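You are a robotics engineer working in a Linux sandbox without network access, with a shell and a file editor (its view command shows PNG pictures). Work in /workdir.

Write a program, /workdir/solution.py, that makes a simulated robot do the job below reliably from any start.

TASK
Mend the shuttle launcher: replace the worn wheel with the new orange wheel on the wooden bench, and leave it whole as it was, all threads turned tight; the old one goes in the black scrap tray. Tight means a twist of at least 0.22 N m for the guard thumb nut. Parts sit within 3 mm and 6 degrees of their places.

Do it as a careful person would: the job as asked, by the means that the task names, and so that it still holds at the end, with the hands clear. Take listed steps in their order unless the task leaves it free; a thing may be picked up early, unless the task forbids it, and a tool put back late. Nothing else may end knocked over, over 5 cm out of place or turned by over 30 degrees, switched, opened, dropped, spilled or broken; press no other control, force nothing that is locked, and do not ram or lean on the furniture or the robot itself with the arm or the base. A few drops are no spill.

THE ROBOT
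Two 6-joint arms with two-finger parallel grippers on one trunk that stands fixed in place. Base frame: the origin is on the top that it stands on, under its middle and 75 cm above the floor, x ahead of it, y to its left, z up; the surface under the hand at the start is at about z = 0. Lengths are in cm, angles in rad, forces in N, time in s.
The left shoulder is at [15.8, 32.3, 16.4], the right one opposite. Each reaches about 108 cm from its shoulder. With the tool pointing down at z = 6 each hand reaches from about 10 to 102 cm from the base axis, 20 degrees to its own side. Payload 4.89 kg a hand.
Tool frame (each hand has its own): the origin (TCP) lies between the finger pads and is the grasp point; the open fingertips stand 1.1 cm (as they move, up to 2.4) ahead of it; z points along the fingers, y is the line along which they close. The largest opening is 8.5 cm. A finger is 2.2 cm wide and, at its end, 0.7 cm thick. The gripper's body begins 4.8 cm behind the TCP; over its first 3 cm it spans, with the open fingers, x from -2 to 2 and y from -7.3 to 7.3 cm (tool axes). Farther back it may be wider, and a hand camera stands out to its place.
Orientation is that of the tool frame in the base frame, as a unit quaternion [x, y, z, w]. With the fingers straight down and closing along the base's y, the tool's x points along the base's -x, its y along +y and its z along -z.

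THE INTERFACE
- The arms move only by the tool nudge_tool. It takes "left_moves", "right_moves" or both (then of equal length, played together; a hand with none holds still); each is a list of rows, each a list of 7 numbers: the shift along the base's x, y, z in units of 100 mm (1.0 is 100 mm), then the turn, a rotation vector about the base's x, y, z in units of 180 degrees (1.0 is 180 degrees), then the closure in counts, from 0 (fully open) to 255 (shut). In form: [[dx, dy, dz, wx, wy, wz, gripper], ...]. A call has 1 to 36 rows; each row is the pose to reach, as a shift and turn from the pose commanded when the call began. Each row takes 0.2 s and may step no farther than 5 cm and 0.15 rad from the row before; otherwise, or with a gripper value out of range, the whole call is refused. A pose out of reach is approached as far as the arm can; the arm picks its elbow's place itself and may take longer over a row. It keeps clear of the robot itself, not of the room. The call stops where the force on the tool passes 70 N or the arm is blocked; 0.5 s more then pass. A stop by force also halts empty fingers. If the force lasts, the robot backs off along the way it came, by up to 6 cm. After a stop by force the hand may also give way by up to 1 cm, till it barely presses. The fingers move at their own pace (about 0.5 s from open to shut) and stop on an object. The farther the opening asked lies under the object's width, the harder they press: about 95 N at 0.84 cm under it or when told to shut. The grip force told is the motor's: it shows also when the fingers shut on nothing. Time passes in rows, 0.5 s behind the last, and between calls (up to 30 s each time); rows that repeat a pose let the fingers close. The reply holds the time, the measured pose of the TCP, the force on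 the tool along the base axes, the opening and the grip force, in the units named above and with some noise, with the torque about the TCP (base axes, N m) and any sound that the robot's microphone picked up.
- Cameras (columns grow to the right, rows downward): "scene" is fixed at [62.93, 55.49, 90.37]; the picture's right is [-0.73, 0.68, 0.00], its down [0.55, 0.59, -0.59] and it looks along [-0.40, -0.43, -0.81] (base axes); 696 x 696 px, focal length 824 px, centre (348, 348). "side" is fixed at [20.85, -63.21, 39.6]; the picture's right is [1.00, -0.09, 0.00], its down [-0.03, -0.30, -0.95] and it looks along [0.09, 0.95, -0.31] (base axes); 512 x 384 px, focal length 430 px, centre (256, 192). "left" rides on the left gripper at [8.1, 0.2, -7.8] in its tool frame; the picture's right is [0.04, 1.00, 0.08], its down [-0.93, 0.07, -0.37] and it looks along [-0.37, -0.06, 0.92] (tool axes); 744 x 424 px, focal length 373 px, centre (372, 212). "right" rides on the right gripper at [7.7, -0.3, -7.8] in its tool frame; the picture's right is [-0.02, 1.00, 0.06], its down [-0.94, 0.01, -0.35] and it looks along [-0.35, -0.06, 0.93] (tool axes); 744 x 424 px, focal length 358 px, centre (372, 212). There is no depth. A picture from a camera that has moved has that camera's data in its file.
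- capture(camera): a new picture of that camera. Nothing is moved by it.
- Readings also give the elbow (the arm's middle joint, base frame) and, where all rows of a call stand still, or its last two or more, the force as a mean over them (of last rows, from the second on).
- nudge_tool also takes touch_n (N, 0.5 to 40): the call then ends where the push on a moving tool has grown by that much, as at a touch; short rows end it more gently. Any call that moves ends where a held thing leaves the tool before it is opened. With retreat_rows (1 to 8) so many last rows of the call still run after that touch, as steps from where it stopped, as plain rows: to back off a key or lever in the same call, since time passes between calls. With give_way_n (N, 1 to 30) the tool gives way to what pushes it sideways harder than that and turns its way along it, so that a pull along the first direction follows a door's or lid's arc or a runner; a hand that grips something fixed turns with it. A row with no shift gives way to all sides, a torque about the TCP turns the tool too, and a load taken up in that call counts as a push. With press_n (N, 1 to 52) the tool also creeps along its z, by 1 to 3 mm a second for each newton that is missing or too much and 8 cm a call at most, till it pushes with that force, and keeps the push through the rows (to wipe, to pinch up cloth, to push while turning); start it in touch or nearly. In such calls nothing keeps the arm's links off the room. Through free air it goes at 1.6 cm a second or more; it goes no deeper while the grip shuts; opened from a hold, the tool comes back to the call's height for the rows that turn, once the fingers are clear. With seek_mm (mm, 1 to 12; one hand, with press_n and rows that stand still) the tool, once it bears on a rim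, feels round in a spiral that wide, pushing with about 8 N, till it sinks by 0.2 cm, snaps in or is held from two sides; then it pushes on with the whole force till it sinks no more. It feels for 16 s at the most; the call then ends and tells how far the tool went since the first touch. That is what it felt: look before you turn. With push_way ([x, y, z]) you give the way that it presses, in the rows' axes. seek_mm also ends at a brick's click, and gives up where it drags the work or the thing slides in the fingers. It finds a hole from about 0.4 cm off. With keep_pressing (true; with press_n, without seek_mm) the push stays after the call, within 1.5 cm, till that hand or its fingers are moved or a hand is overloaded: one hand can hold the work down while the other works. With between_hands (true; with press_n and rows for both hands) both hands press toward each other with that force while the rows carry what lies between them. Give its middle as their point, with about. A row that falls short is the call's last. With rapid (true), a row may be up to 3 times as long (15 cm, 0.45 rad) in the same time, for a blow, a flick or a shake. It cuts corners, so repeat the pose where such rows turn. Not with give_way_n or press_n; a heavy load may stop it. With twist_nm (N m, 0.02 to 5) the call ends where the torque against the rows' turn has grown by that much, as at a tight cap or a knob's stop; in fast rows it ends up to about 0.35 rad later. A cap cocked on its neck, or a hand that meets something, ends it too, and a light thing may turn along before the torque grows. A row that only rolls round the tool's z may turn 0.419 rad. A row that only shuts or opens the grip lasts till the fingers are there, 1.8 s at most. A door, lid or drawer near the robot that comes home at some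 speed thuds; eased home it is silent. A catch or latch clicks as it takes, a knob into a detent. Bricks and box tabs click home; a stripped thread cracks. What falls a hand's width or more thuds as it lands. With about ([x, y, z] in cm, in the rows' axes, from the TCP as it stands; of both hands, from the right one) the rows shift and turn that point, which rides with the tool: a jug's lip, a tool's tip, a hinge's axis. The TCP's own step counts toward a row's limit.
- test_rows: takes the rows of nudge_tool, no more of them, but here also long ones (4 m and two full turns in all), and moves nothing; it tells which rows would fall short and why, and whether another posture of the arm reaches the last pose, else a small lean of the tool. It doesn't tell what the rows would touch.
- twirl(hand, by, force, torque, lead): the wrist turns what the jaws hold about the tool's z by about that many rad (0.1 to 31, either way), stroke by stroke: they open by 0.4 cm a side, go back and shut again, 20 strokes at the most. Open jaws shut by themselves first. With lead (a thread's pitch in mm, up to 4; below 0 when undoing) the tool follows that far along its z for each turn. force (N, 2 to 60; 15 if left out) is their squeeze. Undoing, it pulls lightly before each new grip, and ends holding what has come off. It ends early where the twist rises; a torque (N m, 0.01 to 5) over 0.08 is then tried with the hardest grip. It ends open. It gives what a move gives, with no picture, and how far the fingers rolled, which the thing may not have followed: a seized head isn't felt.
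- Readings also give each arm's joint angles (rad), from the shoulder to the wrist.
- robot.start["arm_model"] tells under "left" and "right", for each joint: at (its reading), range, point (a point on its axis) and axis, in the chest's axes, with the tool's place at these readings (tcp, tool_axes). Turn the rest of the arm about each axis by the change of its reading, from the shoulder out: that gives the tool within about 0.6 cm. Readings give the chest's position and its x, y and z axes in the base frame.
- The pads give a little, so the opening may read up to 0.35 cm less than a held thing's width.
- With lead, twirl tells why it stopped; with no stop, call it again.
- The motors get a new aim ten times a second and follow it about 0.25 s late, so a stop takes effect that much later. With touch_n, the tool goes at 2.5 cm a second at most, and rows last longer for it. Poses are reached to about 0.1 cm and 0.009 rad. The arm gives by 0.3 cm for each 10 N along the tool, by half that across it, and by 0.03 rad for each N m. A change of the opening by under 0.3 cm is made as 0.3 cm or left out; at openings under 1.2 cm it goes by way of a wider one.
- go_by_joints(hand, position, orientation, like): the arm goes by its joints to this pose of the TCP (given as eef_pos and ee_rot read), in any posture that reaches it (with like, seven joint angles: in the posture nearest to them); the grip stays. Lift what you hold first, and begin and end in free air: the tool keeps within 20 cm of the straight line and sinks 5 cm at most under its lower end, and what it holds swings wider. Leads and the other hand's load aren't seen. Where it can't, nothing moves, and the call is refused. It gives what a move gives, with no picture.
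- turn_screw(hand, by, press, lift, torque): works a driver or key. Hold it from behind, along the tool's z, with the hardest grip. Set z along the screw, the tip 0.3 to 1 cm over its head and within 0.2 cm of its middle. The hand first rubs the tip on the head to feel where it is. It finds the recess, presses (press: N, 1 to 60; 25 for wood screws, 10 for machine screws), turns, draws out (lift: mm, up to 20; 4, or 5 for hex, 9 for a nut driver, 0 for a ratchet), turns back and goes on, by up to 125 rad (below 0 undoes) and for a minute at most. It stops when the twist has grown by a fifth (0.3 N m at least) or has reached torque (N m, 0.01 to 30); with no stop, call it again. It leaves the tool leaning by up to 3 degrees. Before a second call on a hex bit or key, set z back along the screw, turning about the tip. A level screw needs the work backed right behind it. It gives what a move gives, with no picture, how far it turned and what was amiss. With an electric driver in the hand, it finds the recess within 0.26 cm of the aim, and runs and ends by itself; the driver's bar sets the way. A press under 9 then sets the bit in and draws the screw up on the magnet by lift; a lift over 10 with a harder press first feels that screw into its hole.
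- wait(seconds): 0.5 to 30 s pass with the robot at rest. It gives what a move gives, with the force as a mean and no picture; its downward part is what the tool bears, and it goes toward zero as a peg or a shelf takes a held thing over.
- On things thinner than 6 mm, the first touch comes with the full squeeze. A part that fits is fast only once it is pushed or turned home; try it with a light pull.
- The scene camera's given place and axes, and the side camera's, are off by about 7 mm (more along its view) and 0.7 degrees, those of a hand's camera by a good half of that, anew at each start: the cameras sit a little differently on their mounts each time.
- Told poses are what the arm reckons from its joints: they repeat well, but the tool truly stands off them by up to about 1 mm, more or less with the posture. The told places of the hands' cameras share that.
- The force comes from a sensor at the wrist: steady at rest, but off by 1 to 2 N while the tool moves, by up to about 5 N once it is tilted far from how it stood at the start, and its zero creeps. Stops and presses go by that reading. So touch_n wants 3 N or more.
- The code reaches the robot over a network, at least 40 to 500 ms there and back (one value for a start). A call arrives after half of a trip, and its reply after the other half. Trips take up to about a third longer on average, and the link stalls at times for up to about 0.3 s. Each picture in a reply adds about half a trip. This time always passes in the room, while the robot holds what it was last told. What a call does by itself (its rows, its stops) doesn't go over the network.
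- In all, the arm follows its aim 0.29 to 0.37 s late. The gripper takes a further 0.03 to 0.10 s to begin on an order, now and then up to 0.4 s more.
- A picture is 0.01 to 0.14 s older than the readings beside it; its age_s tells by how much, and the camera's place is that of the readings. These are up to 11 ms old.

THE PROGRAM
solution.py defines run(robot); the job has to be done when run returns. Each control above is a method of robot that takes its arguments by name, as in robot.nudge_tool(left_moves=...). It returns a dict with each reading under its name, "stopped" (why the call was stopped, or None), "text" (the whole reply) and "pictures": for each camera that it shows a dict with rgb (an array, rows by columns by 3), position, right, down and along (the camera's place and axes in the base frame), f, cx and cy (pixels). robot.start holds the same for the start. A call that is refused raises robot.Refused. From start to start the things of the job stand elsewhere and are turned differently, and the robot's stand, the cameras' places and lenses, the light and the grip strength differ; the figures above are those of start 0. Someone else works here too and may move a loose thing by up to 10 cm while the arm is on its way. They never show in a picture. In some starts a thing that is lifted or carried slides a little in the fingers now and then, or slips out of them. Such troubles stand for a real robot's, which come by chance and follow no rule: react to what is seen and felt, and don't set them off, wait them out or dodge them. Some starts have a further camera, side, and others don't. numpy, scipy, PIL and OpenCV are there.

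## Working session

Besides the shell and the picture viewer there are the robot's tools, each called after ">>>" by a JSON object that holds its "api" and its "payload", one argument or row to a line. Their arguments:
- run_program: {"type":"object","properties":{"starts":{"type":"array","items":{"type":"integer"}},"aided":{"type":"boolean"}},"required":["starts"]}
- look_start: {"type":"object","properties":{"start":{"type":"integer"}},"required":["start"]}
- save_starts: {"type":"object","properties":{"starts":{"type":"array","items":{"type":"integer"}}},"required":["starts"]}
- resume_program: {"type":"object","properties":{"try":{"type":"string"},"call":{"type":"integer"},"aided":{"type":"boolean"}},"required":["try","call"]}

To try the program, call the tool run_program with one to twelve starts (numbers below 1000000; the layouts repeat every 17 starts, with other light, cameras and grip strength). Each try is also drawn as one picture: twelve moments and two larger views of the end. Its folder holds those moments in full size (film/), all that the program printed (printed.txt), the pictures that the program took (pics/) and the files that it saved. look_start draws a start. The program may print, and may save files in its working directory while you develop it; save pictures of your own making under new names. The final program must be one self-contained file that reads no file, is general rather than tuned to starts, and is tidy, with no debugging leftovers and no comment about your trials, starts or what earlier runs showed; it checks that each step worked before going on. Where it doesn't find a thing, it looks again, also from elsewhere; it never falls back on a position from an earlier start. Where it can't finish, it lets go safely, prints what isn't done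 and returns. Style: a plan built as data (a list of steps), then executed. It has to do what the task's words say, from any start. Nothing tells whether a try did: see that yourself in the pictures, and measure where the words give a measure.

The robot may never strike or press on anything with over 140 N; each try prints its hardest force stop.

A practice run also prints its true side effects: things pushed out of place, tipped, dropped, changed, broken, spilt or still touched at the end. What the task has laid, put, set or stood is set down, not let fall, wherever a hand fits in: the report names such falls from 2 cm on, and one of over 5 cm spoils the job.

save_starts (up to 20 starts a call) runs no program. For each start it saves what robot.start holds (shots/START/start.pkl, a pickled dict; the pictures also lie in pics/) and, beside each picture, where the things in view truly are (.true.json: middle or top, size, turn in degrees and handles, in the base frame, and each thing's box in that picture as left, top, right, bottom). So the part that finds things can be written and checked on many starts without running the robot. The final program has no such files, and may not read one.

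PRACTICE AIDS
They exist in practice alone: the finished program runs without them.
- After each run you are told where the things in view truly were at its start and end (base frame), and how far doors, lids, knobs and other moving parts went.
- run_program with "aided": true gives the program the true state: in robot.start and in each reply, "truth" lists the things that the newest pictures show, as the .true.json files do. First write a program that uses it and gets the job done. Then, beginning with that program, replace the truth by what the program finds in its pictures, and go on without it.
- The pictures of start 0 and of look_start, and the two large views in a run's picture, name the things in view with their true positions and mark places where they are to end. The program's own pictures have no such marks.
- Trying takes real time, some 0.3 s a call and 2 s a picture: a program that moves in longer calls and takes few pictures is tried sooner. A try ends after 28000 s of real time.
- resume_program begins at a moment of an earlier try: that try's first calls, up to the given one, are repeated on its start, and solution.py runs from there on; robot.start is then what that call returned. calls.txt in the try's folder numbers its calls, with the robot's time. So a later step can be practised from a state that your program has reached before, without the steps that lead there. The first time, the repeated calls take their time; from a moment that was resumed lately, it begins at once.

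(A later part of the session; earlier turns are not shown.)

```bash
            raise Trouble(f"the fingers met something above the {part.name}")
        if self.readings["stopped"]:
            hand.play([changed(pose, z=hand.pose[2] + 0.3)])

    def pick_up(self, hand, part, pose):
        self.reach_round(hand, part, pose)
        hand.grip(part)
        hand.load = part
        if part.is_seated:
            hand.play(line(hand.pose, hand.pose + [0, 0, part.pin_top - part.foot[2] + 1.5, 0, 0], 0.3))
        hand.rise()

    def set_down(self, hand, pose):
        """Lower the load till it stands, and let go."""
        part = hand.load
        hand.travel(changed(pose, z=self.travel_height))
        hand.play(line(hand.pose, changed(pose, z=pose[2] + Bench.CLUTTER_HEIGHT), 2.5))
        if not hand.play(line(hand.pose, changed(pose, z=pose[2] + 1), 0.5), touch_n=6)["stopped"]:
            hand.feel_down(pose, 1.0)
        if hand.pose[2] > pose[2] + 0.9:
            self.bench.avoid(pose[:3])
            raise Trouble(f"the {part.name} met something on its way down")
        part.foot, part.yaw = pose[:3] - part.shape.grip_height * UP, pose[3]
        hand.release()
        hand.rise()

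    def slip_over_pin(self, hand, pose, tolerance):
        """Lower the load over its stud or spindle, feeling for the hole if it bears on the rim."""
        part = hand.load
        above = changed(pose, z=part.pin_top + part.shape.grip_height + 0.6)
        hand.travel(changed(pose, z=self.travel_height))
        hand.settle(above)
        for _ in range(2):
            if hand.feel_down(changed(hand.pose, z=pose[2]), 0.5) < tolerance:
                return
            hand.play([hand.pose] * 2, press_n=8, seek_mm=5, push_way=[0, 0, -1])
        if hand.feel_down(changed(hand.pose, z=pose[2]), 0.5) > tolerance:
            raise Trouble(f"the {part.name} did not go on")

    def stroke(self, hand, start, angle, squeeze, nut, pull=0.0):
        """Take a new grip on the nut at the start pose and turn it by the angle, following its thread."""
        width, turn = nut.shape.grip_width, 0.14 if start[4] else 0.4
        end = start + [0, 0, LEAD * angle, angle, 0]
        back = [hand.pose, *line(hand.pose, start, turn=turn), start]
        ahead = [start, *line(start, end, turn=turn)] + [end + [0, 0, pull, 0, 0]] * 3
        hand.play(back, width + 1.0)
        hand.play(ahead, width - squeeze, bound=True)
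        return end

    def is_threaded(self, hand, pose):
        """Try the gripped nut with a light pull."""
        hand.play([pose + [0, 0, 0.45, 0, 0]] * 3, bound=True)
        held = hand.measured[2] < pose[2] + 0.25
        if held:
            hand.play([pose], bound=True)
        return held

    def recover(self):
        """After a trouble: set down what the hands hold, and lift them clear."""
        for hand in self.hands:
            if hand.load:
                hand.rise()
                self.set_down(hand, self.free_place(hand, hand.load, hand.pose[4]))
            elif self.bench and hand.pose[2] < self.travel_height - 0.3:
                hand.release()
                hand.rise()

    # ---- the steps

    def make_room(self):
        """Lift both hands, and stand the left arm up out of the right one's way."""
        rows = [[0, 0, 0.4 * k, 0, 0, 0, 0] for k in (1, 2)]
        self.hear(self.robot.nudge_tool(left_moves=rows, right_moves=rows))
        tcp, axes = tool_frames(REST_POSE["left"])
        joints = np.insert(postures("left", REST_POSE["left"][None])[1][0], 2, 0)
        self.hear(self.robot.go_by_joints(hand="left", position=tcp.tolist(), like=joints.tolist(),
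                                          orientation=Rotation.from_matrix(axes).as_quat().tolist()))
        for hand in self.hands:
            hand.take_measured()
        if abs(self.left.reading("joint angles") - joints).max() > 0.1:
            raise Trouble("the left arm did not get to its rest")

    def survey(self):
        """Look over the bench, calibrate the right camera, and find the launcher and the loose things."""
        views = []
        for pose in np.array(SURVEY_POSES, float):
            self.right.travel([*pose[:3], *np.radians(pose[3:])])
            views.append(self.right.capture())
        self.views += views
        self.right.mount = calibrate(self.views)
        frame = find_launcher(self.views)
        spindle = frame.worn_seat(self.views)
        for name, shape, along, height, pin in (
                ("right nut", NUT, -frame.STUD, frame.NUT_SEAT, frame.STUD_TOP),
                ("left nut", NUT, frame.STUD, frame.NUT_SEAT, frame.STUD_TOP),
                ("guard", GUARD, 0, frame.GUARD_SEAT, frame.STUD_TOP),
                ("cap", CAP, spindle, frame.CAP_SEAT, frame.SPINDLE_TOP),
                ("flange", FLANGE, spindle, frame.FLANGE_SEAT, frame.SPINDLE_TOP),
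                ("worn wheel", WORN_WHEEL, spindle, frame.WHEEL_SEAT, frame.SPINDLE_TOP),
                ("new wheel", NEW_WHEEL, spindle, frame.WHEEL_SEAT, frame.SPINDLE_TOP)):
            seat = frame.point(along, 0, height)
            self.parts[name] = Part(name, shape.scaled(frame.scale), seat.copy(), frame.yaw, seat, frame.point(0, 0, pin)[2])
        self.parts["tray"] = Part("tray", TRAY, frame.foot, frame.yaw)
        for name, along in (("new wheel", -26), ("tray", 26)):
            part = self.parts[name]
            part.foot = frame.point(along, 0, 0)
            for part.foot, part.yaw, _ in candidates(self.views, part.shape, part.foot, 25 if part.seat is not None else 3)[:1]:
                pass
        self.launcher, self.bench = frame, Bench(self.views, frame.foot[2])
        self.travel_height = frame.point(0, 0, frame.TOP + 4)[2]
        guard = self.parts["guard"]
        hand, grip = self.choose_grip(guard)
        place = self.free_place(hand, guard, grip[4])
        self.guard_place = Part("guard", guard.shape, place[:3], place[3])

    def unscrew(self, nut):
        hand, _, _ = self.choose_strokes(nut)
        self.locate(hand, nut)
        if not nut.is_seated:
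            return
        nut.seat = nut.foot.copy()
        hand, middle, half = self.choose_strokes(nut)
        place = self.free_place(hand, nut, middle[4])
        self.reach_round(hand, nut, middle)
        hand.grip(nut)
        for turned in np.arange(0, 2 * THREAD_LENGTH / LEAD, 2 * half):
            start = middle + [0, 0, min(LEAD * turned, THREAD_LENGTH), -half, 0]
            end = self.stroke(hand, start, 2 * half, 0.9 if turned == 0 else 0.5, nut)
            if not self.is_threaded(hand, end):
                break
        else:
            raise Trouble(f"the {nut.name} does not come off")
        hand.grip(nut)
        if hand.play(line(hand.pose, changed(hand.pose, z=middle[2] + 1.8), 0.2), touch_n=12)["stopped"]:
            raise Trouble(f"the {nut.name} still holds")
        hand.load = nut
        hand.play(line(hand.pose, changed(hand.pose, yaw=middle[3])))
        hand.rise()
        self.set_down(hand, place)

    def take_off(self, part):
        hand, _ = self.choose_grip(part)
        if part.name != "flange" or not part.is_seated:
            self.locate(hand, part)
        if not part.is_seated:
            return
        if part.name == "cap":
            for name in ("cap", "flange", "worn wheel", "new wheel"):
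                other = self.parts[name]
                if other.is_seated:
                    other.foot[:2] = part.foot[:2]
                other.seat[:2] = part.foot[:2]
        if part.name == "guard":
            part.seat, self.launcher.yaw = part.foot.copy(), part.yaw
        hand, grip = self.choose_grip(part)
        place = self.free_place(hand, part, grip[4])
        self.pick_up(hand, part, grip)
        self.set_down(hand, place)

    def scrap(self, wheel, tray):
        floor = 0.4 * UP
        hand, _, _ = self.choose_grip(wheel, (tray.foot + floor, 0.0))
        if not wheel.is_seated:
            self.locate(hand, wheel)
        self.locate(hand, tray)
        hand, grip, place = self.choose_grip(wheel, (tray.foot + floor, 0.0))
        self.pick_up(hand, wheel, grip)
        self.set_down(hand, place)
        self.locate(hand, wheel)

    def fit(self, part):
        seat = part.seat, self.launcher.yaw
        self.locate(self.choose_grip(part, seat)[0], part)
        hand, grip, place = self.choose_grip(part, seat)
        self.pick_up(hand, part, grip)
        self.slip_over_pin(hand, place, min(0.55 * (part.pin_top - part.seat[2]), 0.6))
        part.foot, part.yaw = part.seat.copy(), self.launcher.yaw
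        hand.release()
        hand.rise()

    def press_home(self, cap):
        hand, pose = self.choose_grip(cap)
        top = changed(pose, z=cap.seat[2] + cap.shape.height)
        self.bring_in(hand)
        hand.travel(changed(top, z=self.travel_height), 0.0)
        hand.settle(changed(top, z=top[2] + 0.8))
        hand.feel_down(top, 0.5)
        self.sounds.clear()
        for force in (25, 40, 52):
            hand.play([hand.pose] * 10, press_n=force, push_way=[0, 0, -1])
            if self.sounds:
                break
        hand.play([hand.pose] * 10, press_n=2, push_way=[0, 0, -1])
        hand.rise()
        if not self.sounds:
            raise Trouble("the cap did not snap home")

    def screw_on(self, nut):
        self.locate(self.choose_strokes(nut)[0], nut)
        hand, middle, half = self.choose_strokes(nut)
        top = middle + [0, 0, THREAD_LENGTH, half, 0]
        if not nut.is_seated:
            self.pick_up(hand, nut, self.best_grip(hand, nut, nut.foot, 0.0, middle[4])[0])
            hand.travel(changed(middle, z=self.travel_height))
            hand.play(line(hand.pose, changed(middle, z=middle[2] + 1.8)))
            for seek in (False, True, True):
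                hand.settle(changed(top, z=middle[2] + 1.6))
                hand.feel_down(top, 0.5)
                if seek:
                    hand.play([hand.pose] * 2, press_n=8, seek_mm=5, push_way=[0, 0, -1])
                hand.play(line(hand.pose, changed(hand.pose, yaw=top[3] - min(2 * half, 3))), press_n=5, push_way=[0, 0, -1])
                if self.is_threaded(hand, hand.pose + [0, 0, 0.0, 0, 0]):
                    break
                hand.play([hand.pose + [0, 0, 0.4, 0, 0]])
            else:
                raise Trouble(f"the {nut.name} does not take the thread")
            nut.foot = nut.seat.copy()
            hand.release()
            turned = min(2 * half, 3)
        else:
            self.reach_round(hand, nut, middle)
            turned = THREAD_LENGTH / LEAD
        torques = [0, 0]
        pose = changed(top, yaw=middle[3] - half)
        while np.median(torques[-3:]) < TIGHT_TORQUE:
            if turned > 2.5 * THREAD_LENGTH / LEAD:
                raise Trouble(f"the {nut.name} does not get tight")
            bearing = max(torques[-2:]) > 0.18
            angle = 0.1 if bearing else min(2 * half, max(THREAD_LENGTH / LEAD - 4 - turned, 0.8))
            squeeze = 0.75 if bearing else 0.5
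            if pose[3] - angle < middle[3] - half - 0.01:
                pose = self.stroke(hand, top - [0, 0, min(LEAD * turned, THREAD_LENGTH), 0, 0], -angle, squeeze, nut)
            else:
                end = pose - [0, 0, 0, angle, 0]
                hand.play([pose, *line(pose, end), end], nut.shape.grip_width - squeeze, bound=True)
                pose = end
            turned += angle
            torques.append(hand.reading("wrist_torque")[2])
        hand.release()
        hand.play(line(hand.pose, changed(hand.pose, z=middle[2] + 1.8)))
        hand.play(line(hand.pose, changed(hand.pose, yaw=middle[3])))
        hand.rise()

    def stand_clear(self):
        for hand in self.hands:
            if effort(hand.pose - REST_POSE[hand.name]) > 2:
                hand.travel(REST_POSE[hand.name], FULL_OPENING)


PLAN = [
    (Job.make_room,),
    (Job.survey,),
    (Job.unscrew, "right nut"),
    (Job.unscrew, "left nut"),
    (Job.take_off, "guard"),
    (Job.take_off, "cap"),
    (Job.take_off, "flange"),
    (Job.scrap, "worn wheel", "tray"),
    (Job.fit, "new wheel"),
    (Job.fit, "flange"),
    (Job.fit, "cap"),
    (Job.press_home, "cap"),
    (Job.fit, "guard"),
    (Job.screw_on, "right nut"),
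    (Job.screw_on, "left nut"),
    (Job.stand_clear,),
]


def describe(step):
    return " ".join([step[0].__name__.replace("_", " "), *step[1:2]])


def carry_out(job, step):
    """Do one step, trying again after a trouble.  Tells whether it got done."""
    action, *names = step
    for attempt in range(ATTEMPTS):
        try:
            if attempt:
                job.recover()
            action(job, *(job.parts[name] for name in names))
            return True
        except (Trouble, job.robot.Refused) as trouble:
            print(f"{describe(step)}: {trouble}")
    return False


def run(robot):
    job = Job(robot)
    for done, step in enumerate(PLAN):
        if not carry_out(job, step):
            carry_out(job, (Job.recover,))
            print("Not done: " + ", ".join(map(describe, PLAN[done:])))
            return
    print("The launcher is mended.")
E
cat > dev/wrap.py <<'E'


# ================= development only: log every call =================
import os as _os, sys as _sys, time as _time, pickle as _pickle, traceback as _tb
np.set_printoptions(precision=2, suppress=True, linewidth=200)
_log = open('log.txt', 'w'); _T0 = _time.time(); _S = {'n': 0, 'job': None, 'truth': []}
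def _L(*a): _log.write(' '.join(str(x) for x in a) + '\n'); _log.flush()
def _f(v, d=2): return ','.join(f'{x:.{d}f}' for x in np.ravel(v))
_NAMES = {'right nut': 'guard thumb nut', 'left nut': 'guard thumb nut', 'guard': 'wheel guard', 'cap': 'spindle cap', 'flange': 'wheel flange', 'worn wheel': 'worn wheel', 'new wheel': 'orange wheel', 'tray': 'scrap tray'}
def _true(part, near):
    c = [t for t in _S['truth'] if t['name'] == _NAMES[part.name]]
    if not c: return ''
    t = min(c, key=lambda t: np.linalg.norm(np.array(t['centre']) - near))
    return f"[{part.name} off {_f(np.array(t['centre']) - UP * part.shape.height / 2 - near)} yaw {t['yaw']} tilt {t['tilt']}]"
class _Robot:
    def __init__(s, r): s.r, s.start, s.Refused = r, r.start, r.Refused
    def __getattr__(s, name):
        def call(**kw):
            who = '<'.join(f.name for f in _tb.extract_stack()[::-1][1:5] if f.name not in ('play', 'carry_out', 'run', '_step'))
            try: r = getattr(s.r, name)(**kw)
            except s.Refused as e: _L('REFUSED', who, e); raise
            _S['n'] += 1
            if r.get('truth') is not None: _S['truth'] = r['truth']
            if name == 'capture': _L(_S['n'], 'capture', kw['camera'], who); return r
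            h = kw.get('hand') or ('right' if 'right_moves' in kw else 'left'); job = _S['job']; hand = getattr(job, h)
            old, job.readings = job.readings, r; p = hand.measured; F = hand.force; job.readings = old
            ex = ' | '.join(l for l in r['text'].split('\n') if not l.startswith(('clock', 'left_', 'right_', 'chest', 'left joints', 'right joints')))
            ex = ex.replace("the force on the tool changed by as much as was asked; the commanded pose now lies on the row's line, as far along as the tool got", "TOUCH").replace('; the commanded pose is now the measured one', '').replace(f' ({h} hand)', '')
            o = ' '.join(f'{k}={v}' for k, v in kw.items() if k.endswith(('_n', '_mm', '_nm')))
            _L(_S['n'], f"t={r['clock']:.0f} {h[0].upper()} {who} n={len(kw.get(h + '_moves', []))} {o} p={_f(p[:3])} a={_f(np.degrees(p[3:]), 1)} F={_f(F, 1)} Tz={r[h + '_wrist_torque'][2]} w={r[h + '_gripper_width']}/{r[h + '_finger_force']:.0f}",
               _true(hand.load, p[:3] - UP * hand.load.shape.grip_height) if hand.load else '', ex)
            return r
        return call
_init = Job.__init__
def _init2(s, r): _S['job'] = s; _init(s, r)
Job.__init__ = _init2
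_fo = fit_outline
def fit_outline(*a, **k):
    f = _fo(*a, **k); _L(f'   fit {a[1].colour} {_f(f.foot)} yaw {np.degrees(f.yaw):.2f} share {f.share:.2f} over {f.oversize:.2f}'); return f
_cp = Job.check_place
def _cp2(s, hand, part, near, *a, **k):
    ok = _cp(s, hand, part, near, *a, **k); _L('   SEEN' if ok else '   NOT SEEN', part.name, _f(part.foot), 'shift', _f((part.foot - near)[:2]), _true(part, part.foot)); return ok
Job.check_place = _cp2
_cal = calibrate
def calibrate(*a):
    m = _cal(*a); _L('   mount', _f(m[:3]), _f(np.degrees(m[3:]))); return m
_co = carry_out
def _state(job):
    r, job.robot = job.robot, None
    def plain(o):
        if isinstance(o, (Job, Hand, Part, Shape, Launcher, Bench, View)):
            if id(o) not in memo:
                memo[id(o)] = None; memo[id(o)] = (type(o).__name__, {k: plain(v) for k, v in vars(o).items()})
            return ('@', id(o))
        if isinstance(o, (list, tuple)): return type(o)(plain(v) for v in o)
        if isinstance(o, dict): return {k: plain(v) for k, v in o.items() if k != 'pictures'}
        if isinstance(o, np.ndarray) and o.dtype == np.float32: return o.astype(np.float16)
        return o
    memo = {}; root = plain(job); job.robot = r
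    return root, memo
def _revive(root, memo):
    objs = {k: object.__new__(globals()[c]) for k, (c, _) in memo.items()}
    def back(o):
        if isinstance(o, tuple) and len(o) == 2 and isinstance(o[0], str) and o[0] == '@': return objs[o[1]]
        if isinstance(o, (list, tuple)): return type(o)(back(v) for v in o)
        if isinstance(o, dict): return {k: back(v) for k, v in o.items()}
        if isinstance(o, np.ndarray) and o.dtype == np.float16: return o.astype(np.float32)
        return o
    for k, (_, d) in memo.items(): vars(objs[k]).update(back(d))
    return back(root)
def carry_out(job, step):
    _L(f'=== {describe(step)} after call {_S["n"]} real {_time.time() - _T0:.0f} cpu {_time.process_time():.0f}')
    if job.bench and not _os.environ.get('FAKE'):
        v, job.views = job.views, []
        if not _os.path.exists('views.pkl'):
            j2 = object.__new__(Job); j2.robot = None; j2.views = v; _pickle.dump(_state(j2), open('views.pkl', 'wb'))
        _pickle.dump((PLAN.index(step) if step in PLAN else -1, _state(job)), open(f'state{_S["n"]}.pkl', 'wb')); job.views = v
    return _co(job, step)
_print = print
def print(*a): _L('!!!', *a); _print(*a)
_run = run
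def run(robot):
    if RESUME:
        k, st = _pickle.load(open(f'/workdir/runs/{RESUME[0]}/state{RESUME[1]}.pkl', 'rb')); job = _S['job'] = _revive(*st); _S['n'] = RESUME[1]
        job.views = _revive(*_pickle.load(open(f'/workdir/runs/{RESUME[0]}/views.pkl', 'rb'))).views
        job.robot, job.readings = _Robot(robot), robot.start
        for step in PLAN[k:k + RESUME[2]]:
            if not carry_out(job, step): break
    else: _run(_Robot(robot))
    _L(f'=== end real {_time.time() - _T0:.0f} cpu {_time.process_time():.0f}')
E
cat > dev/build.sh <<'E'
#!/bin/bash
cd /workdir; cat src/*.py > final.py; cat final.py dev/wrap.py > solution.py
if [ -n "$1" ]; then echo "RESUME=('$1',$2,${3:-99})" >> solution.py; else echo "RESUME=None" >> solution.py; fi
python3 -m py_compile solution.py
E
chmod +x dev/build.sh; sed -i 's/shape is TRAY/shape == TRAY/' src/g_job.py; dev/build.sh; wc -l final.py
```

```text
1142 final.py
```

```bash
cd /workdir && ls && ls src dev && wc -l src/*.py && cat src/a_head.py src/b_arm.py src/d_view.py
```

```text
__pycache__
dev
final.py
pics
runs
shots
solution.py
src
start0
truthlib.py
v
dev:
an.py
build.sh
fake.py
kin.py
mont.py
pole.py
sl.sh
t1.py
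t2.py
t3.py
t4.py
t5.py
t6.py
t7.py
t8.py
vl.py
wrap.py
x1.py
x2.py
xlib.py

src:
a_head.py
b_arm.py
d_view.py
e_find.py
f_hand.py
g_job.py
   38 src/a_head.py
  116 src/b_arm.py
   97 src/d_view.py
  231 src/e_find.py
  170 src/f_hand.py
  490 src/g_job.py
 1142 total
"""Mend the shuttle launcher: swap its worn wheel for the new one and close it up again.

Lengths are in cm, angles in rad, forces in N.  A hand's pose is five numbers: x and y of the
upright line that the fingers pinch, the height of the lowest fingertip corner, the yaw, and
the tilt about the line along which the fingers close.
"""
import itertools
from dataclasses import astuple, dataclass

import cv2
import numpy as np
from scipy import ndimage
from scipy.optimize import least_squares
from scipy.spatial.transform import Rotation

UP = np.array([0.0, 0.0, 1.0])


class Trouble(Exception):
    """A step did not work out; it may be tried again."""


def unit(v):
    return v / np.linalg.norm(v, axis=-1, keepdims=True)


def dot(a, b):
    return (a * b).sum(-1)


def heading(angle):
    return np.stack([np.cos(angle), np.sin(angle), np.zeros_like(angle)], -1)


def wrap(angle):
    return (angle + np.pi) % (2 * np.pi) - np.pi


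# ---------------------------------------------------------------- the arms' geometry

SIDE = {"right": 1.0, "left": -1.0}
UPPER_ARM, FOREARM, WRIST_ASIDE, WRIST_AHEAD, TOOL_LENGTH = 42.5, 39.2, 13.4, 10.0, 24.2
FINGERTIP, FINGER_HALF_WIDTH, FULL_OPENING = 2.35, 1.1, 8.5
DRUM_RADIUS, DRUM_LENGTH = 6.3, 17.2
JOINT_RANGE = np.array([[-2.9, 2.9], [-1.6, 1.9], [0.3, 2.8], [-1.1, 4.7], [0.35, 2.8], [-2.98, 2.98]])

# Capsules of an arm: base, shoulder, upper arm, elbow, forearm, three wrists, palm, knuckles,
# two fingers, camera.  The berth is what the controller keeps between them and the robot.
LINK_RADIUS = np.array([6, 6, 5, 5.5, 3.8, 4.5, 4.5, 4.2, 5.2, 2, 1.2, 1.2, 2.2])
LINK_BERTH = np.array([0, 0, 2.5, 2.5, 2.0, 3.2, 3.2, 2.4, 2.8, 3.3, 2.8, 2.8, 2.2])
BULKY_LINKS = [2, 3, 4, 5, 6, 7, 8, 9, 12]
OWN_PAIRS = np.array([(4, 0), (4, 1)] + [(a, b) for a in range(5, 13) for b in range(5 if a > 7 else 3)]).T


def capsule(start, end, radius):
    return np.concatenate([start, end, [radius]])


NOTHING = np.zeros((0, 7))
TRUNK = np.array([capsule((0, 0, 11), (-19, 0, 79), 2), capsule((0, 0, 0), (0, 0, 6), 5),
                  capsule((-9, 0, 11), (4.5, 0, 11), 3)])


def gaps(a, b):
    """Distance between the surfaces of capsules (start, end, radius)."""
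    da, db, r = a[..., 3:6] - a[..., :3], b[..., 3:6] - b[..., :3], a[..., :3] - b[..., :3]
    aa, bb, ab, ar, br = dot(da, da) + 1e-9, dot(db, db) + 1e-9, dot(da, db), dot(da, r), dot(db, r)
    s = np.clip((ab * br - ar * bb) / (aa * bb - ab * ab + 1e-9), 0, 1)
    t = np.clip((ab * s + br) / bb, 0, 1)
    s = np.clip((ab * t - ar) / aa, 0, 1)
    return np.linalg.norm(r + s[..., None] * da - t[..., None] * db, axis=-1) - a[..., 6] - b[..., 6]


def tool_frames(poses):
    """TCP and tool axes (as columns) of poses."""
    poses = np.asarray(poses, float)
    side = -heading(poses[..., 3])
    sin, cos = np.sin(poses[..., 4:]), np.cos(poses[..., 4:])
    x, z = side * cos + UP * sin, side * sin - UP * cos
    tcp = poses[..., :3] - side * sin + UP * (FINGERTIP * cos + FINGER_HALF_WIDTH * abs(sin))
    return tcp, np.stack([x, np.cross(z, x), z], -1)


def postures(name, poses):
    """For each pose: how far the joints stay inside their range, their angles, and the arm's capsules."""
    s = SIDE[name]
    tcp, axes = tool_frames(poses)
    x, y, z = np.moveaxis(axes, -1, 0)
    shoulder = np.array([6, -42 * s, 16.4]) + 0 * tcp
    wrist3 = tcp - TOOL_LENGTH * z
    d = wrist3 - shoulder
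    span = np.hypot(d[:, 0], d[:, 1])
    pan = np.arctan2(d[:, 1], d[:, 0]) - s * np.arcsin(WRIST_ASIDE / np.maximum(span, WRIST_ASIDE))
    out, aside = heading(pan), s * heading(pan + np.pi / 2)
    pitch = np.arctan2(-dot(z, out), -z[:, 2])
    ahead = np.cos(pitch)[:, None] * out - np.sin(pitch)[:, None] * UP
    wrist2 = wrist3 - WRIST_AHEAD * ahead
    wrist1 = wrist2 - WRIST_ASIDE * aside
    r, h = dot(wrist1 - shoulder, out), (wrist1 - shoulder)[:, 2]
    bend = np.arccos(np.clip((r * r + h * h - UPPER_ARM ** 2 - FOREARM ** 2) / (2 * UPPER_ARM * FOREARM), -1, 1))
    lean = np.arctan2(r, h) - np.arctan2(FOREARM * np.sin(bend), UPPER_ARM + FOREARM * np.cos(bend))
    roll = np.arctan2(-s * dot(x, np.cross(z, ahead)), -dot(x, ahead))
    joints = np.stack([s * pan, lean, bend, lean + bend - pitch, np.arccos(dot(z, aside)), roll], -1)
    leeway = np.minimum(joints - JOINT_RANGE[:, 0], JOINT_RANGE[:, 1] - joints).min(-1)
    leeway[(span < WRIST_ASIDE + 2) | (abs(roll - s * (pan - poses[:, 3])) > np.pi)] = -1
    upper = np.sin(lean)[:, None] * out + np.cos(lean)[:, None] * UP
    elbow = shoulder + UPPER_ARM * upper
    ends = [(shoulder - 10 * UP, shoulder + 2 * UP), (shoulder + 3.8 * aside, shoulder + 15.8 * aside),
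            (shoulder + 13.8 * aside, shoulder + 13.8 * aside + 40 * upper),
            (elbow + 2.7 * aside, elbow + 14.7 * aside), (elbow + 0.7 * aside, wrist1 + 0.7 * aside),
            (wrist1 - 1.3 * aside, wrist2), (wrist2 - ahead, wrist3 + ahead), (wrist3 - 2 * z, wrist3 + 6 * z),
            (wrist3 + 6 * z, tcp - 11.5 * z), (tcp - 6.3 * z - 5.3 * y, tcp - 6.3 * z + 5.3 * y),
            (tcp - 6 * z + 5.3 * y, tcp + 4.6 * y), (tcp - 6 * z - 5.3 * y, tcp - 4.6 * y),
            (tcp - 12 * z + 3 * x, tcp - 9 * z + 8.4 * x)]
    links = np.stack([np.column_stack([a, b, np.full(len(tcp), radius)])
                      for (a, b), radius in zip(ends, LINK_RADIUS)], 1)
    return leeway, joints, links


def shoulder_gaps(shoulders, points):
    """Distance from points to the flat-ended drum round each shoulder capsule."""
    axis = unit(shoulders[:, 3:6] - shoulders[:, :3])[:, None]
    offset = points - shoulders[:, None, :3]
    along = dot(offset, axis)
    across = np.linalg.norm(offset - along[..., None] * axis, axis=-1)
    return np.maximum(abs(along - DRUM_LENGTH / 2) - DRUM_LENGTH / 2, across - DRUM_RADIUS)


def line(start, goal, step=4.0, turn=0.14):
    """Poses along the straight way from start to goal, without the start."""
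    d = goal - start
    count = int(max(1, np.ceil(np.linalg.norm(d[:3]) / step), np.ceil(np.linalg.norm(d[3:]) / turn)))
    return start + d * np.arange(1, count + 1)[:, None] / count


def effort(steps):
    """The size of a change of pose, its turns counted as lengths."""
    return np.linalg.norm(steps * np.array([1, 1, 1, 12, 20]), axis=-1)


def changed(poses, z=None, yaw=None):
    poses = np.array(poses, float)
    if z is not None:
        poses[..., 2] = z
    if yaw is not None:
        poses[..., 3] = yaw
    return poses


def poses_at(places, yaws, tilt):
    places, yaws = np.broadcast_arrays(places, np.asarray(yaws)[..., None])
    return np.concatenate([places, yaws[..., :1], np.full_like(yaws[..., :1], tilt)], -1)


# ---------------------------------------------------------------- cameras

WOOD_TINT = np.array([0.24, 0.33])

# Colours by red over green and green over blue (as logarithms) and by brightness against the wood.
COLOURS = {
    "wood": lambda r, g, light: (np.hypot(r - WOOD_TINT[0], 0.8 * (g - WOOD_TINT[1])) < 0.17) & (light > 0.4),
    "yellow": lambda r, g, light: (g > 0.62) & (r < 0.42),
    "orange": lambda r, g, light: (r > 0.44) & (g > 0.33),
    "red": lambda r, g, light: (r > 0.42) & (g < 0.33),
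    "brown": lambda r, g, light: (np.hypot(r - 0.2, g - 0.17) < 0.12) & (light < 0.8),
    "black": lambda r, g, light: (np.hypot(r, g) < 0.2) & (light < 0.9),
    "steel": lambda r, g, light: np.hypot(r, g) < 0.22,
    "paper": lambda r, g, light: (np.hypot(r, g) < 0.2) & (light > 0.7),
}


class View:
    """A picture of a hand camera.  The mount is how that camera truly sits against its told place."""

    def __init__(self, picture, tcp, tool_axes, opening, mount):
        self.rgb = np.ascontiguousarray(picture["rgb"], np.uint8)
        self.told_place = np.array(picture["position"], float)
        self.told_turn = Rotation.from_matrix(np.column_stack([picture[k] for k in ("right", "down", "along")]))
        self.focal, self.middle = picture["f"], np.array([picture["cx"], picture["cy"]]) - 0.5
        self.tcp, self.tool_axes, self.opening = tcp, tool_axes, opening
        self.remount(mount)
        logs = np.log(cv2.GaussianBlur(self.rgb.astype(np.float32), (0, 0), 1.0) + 10)
        r, g, light = logs[..., 0] - logs[..., 1], logs[..., 1] - logs[..., 2], np.exp(logs.max(-1))
        wood = np.hypot(r - WOOD_TINT[0], g - WOOD_TINT[1]) < 0.22
        if wood.mean() > 0.03:
            r, g = r + WOOD_TINT[0] - np.median(r[wood]), g + WOOD_TINT[1] - np.median(g[wood])
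        self.tints = r, g, light / np.median(light[wood] if wood.mean() > 0.03 else light)

    def remount(self, mount):
        self.place = self.told_place + self.told_turn.apply(mount[:3])
        self.axes = (self.told_turn * Rotation.from_rotvec(mount[3:])).as_matrix()

    def project(self, points):
        local = (points - self.place) @ self.axes
        return self.middle + self.focal * local[..., :2] / np.maximum(local[..., 2:], 0.1)

    def rays(self, pixels):
        return unit(np.column_stack([(pixels - self.middle) / self.focal, np.ones(len(pixels))]) @ self.axes.T)

    def sample(self, image, points):
        return cv2.remap(image.astype(np.float32), self.project(points).astype(np.float32), None, cv2.INTER_LINEAR)

    def unhidden(self):
        """Where the hand's own fingers do not cover the picture."""
        mask = np.ones(self.rgb.shape[:2], np.uint8)
        inner = self.opening / 2
        outline = [(inner - 0.2, 2.6), (inner + 1.2, 2.6), (inner + 2.4, -1.5), (inner - 0.3, -3), (7.5, -5)]
        for side in (-1, 1):
            corners = np.array([(x, side * y, z) for y, z in outline for x in (-1.5, 1.5)])
            pixels = self.project(self.tcp + corners @ self.tool_axes.T)
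            cv2.fillConvexPoly(mask, cv2.convexHull(pixels.astype(np.int32)), 0)
        return mask


def crossings(a, b, pixels_a, pixels_b):
    """Where the rays of two views pass each other, and by how many pixels they miss."""
    ray_a, ray_b, base = a.rays(pixels_a), b.rays(pixels_b), b.place - a.place
    normal = np.cross(ray_a, ray_b)
    depth = dot(np.cross(base, ray_b), normal) / dot(normal, normal)
    return a.place + depth[:, None] * ray_a, a.focal * (unit(normal) @ base) / np.maximum(depth, 5)


def calibrate(views, trusted=()):
    """Find and apply the mount that makes one camera's views agree with each other and with trusted ones."""
    sift = cv2.SIFT_create(contrastThreshold=0.015, enable_precise_upscale=True)
    features = [(view, *sift.detectAndCompute(cv2.cvtColor(view.rgb, cv2.COLOR_RGB2GRAY), view.unhidden()))
                for view in [*views, *trusted]]
    pairs = []
    for (a, keys_a, looks_a), (b, keys_b, looks_b) in itertools.combinations(features, 2):
        if a not in views or min(len(keys_a), len(keys_b)) < 10 or np.linalg.norm(a.place - b.place) < 6:
            continue
        matches = [m for m, n in cv2.BFMatcher().knnMatch(looks_a, looks_b, k=2) if m.distance < 0.8 * n.distance]
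        pixels = np.array([keys_a[m.queryIdx].pt + keys_b[m.trainIdx].pt for m in matches]).reshape(-1, 4)
        pixels = np.unique(pixels, axis=0)
        points, miss = crossings(a, b, pixels[:, :2], pixels[:, 2:])
        sound = (abs(miss) < 25) & (points[:, 2] > -6) & (points[:, 2] < 32)
        pairs.append((a, b, pixels[sound, :2], pixels[sound, 2:]))

    def misses(mount):
        for view in views:
            view.remount(mount)
        return np.concatenate([crossings(*pair)[1] for pair in pairs] + [mount / np.repeat([2.0, 0.03], 3)])

    mount = np.zeros(6)
    for slack in (4.0, 1.0, 0.4):
        mount = least_squares(misses, mount, loss="cauchy", f_scale=slack, x_scale=np.repeat([1, 0.02], 3)).x
    if (abs(misses(mount)) < 0.8).sum() < 60:
        raise Trouble("the pictures do not fit together")
    return mount
```

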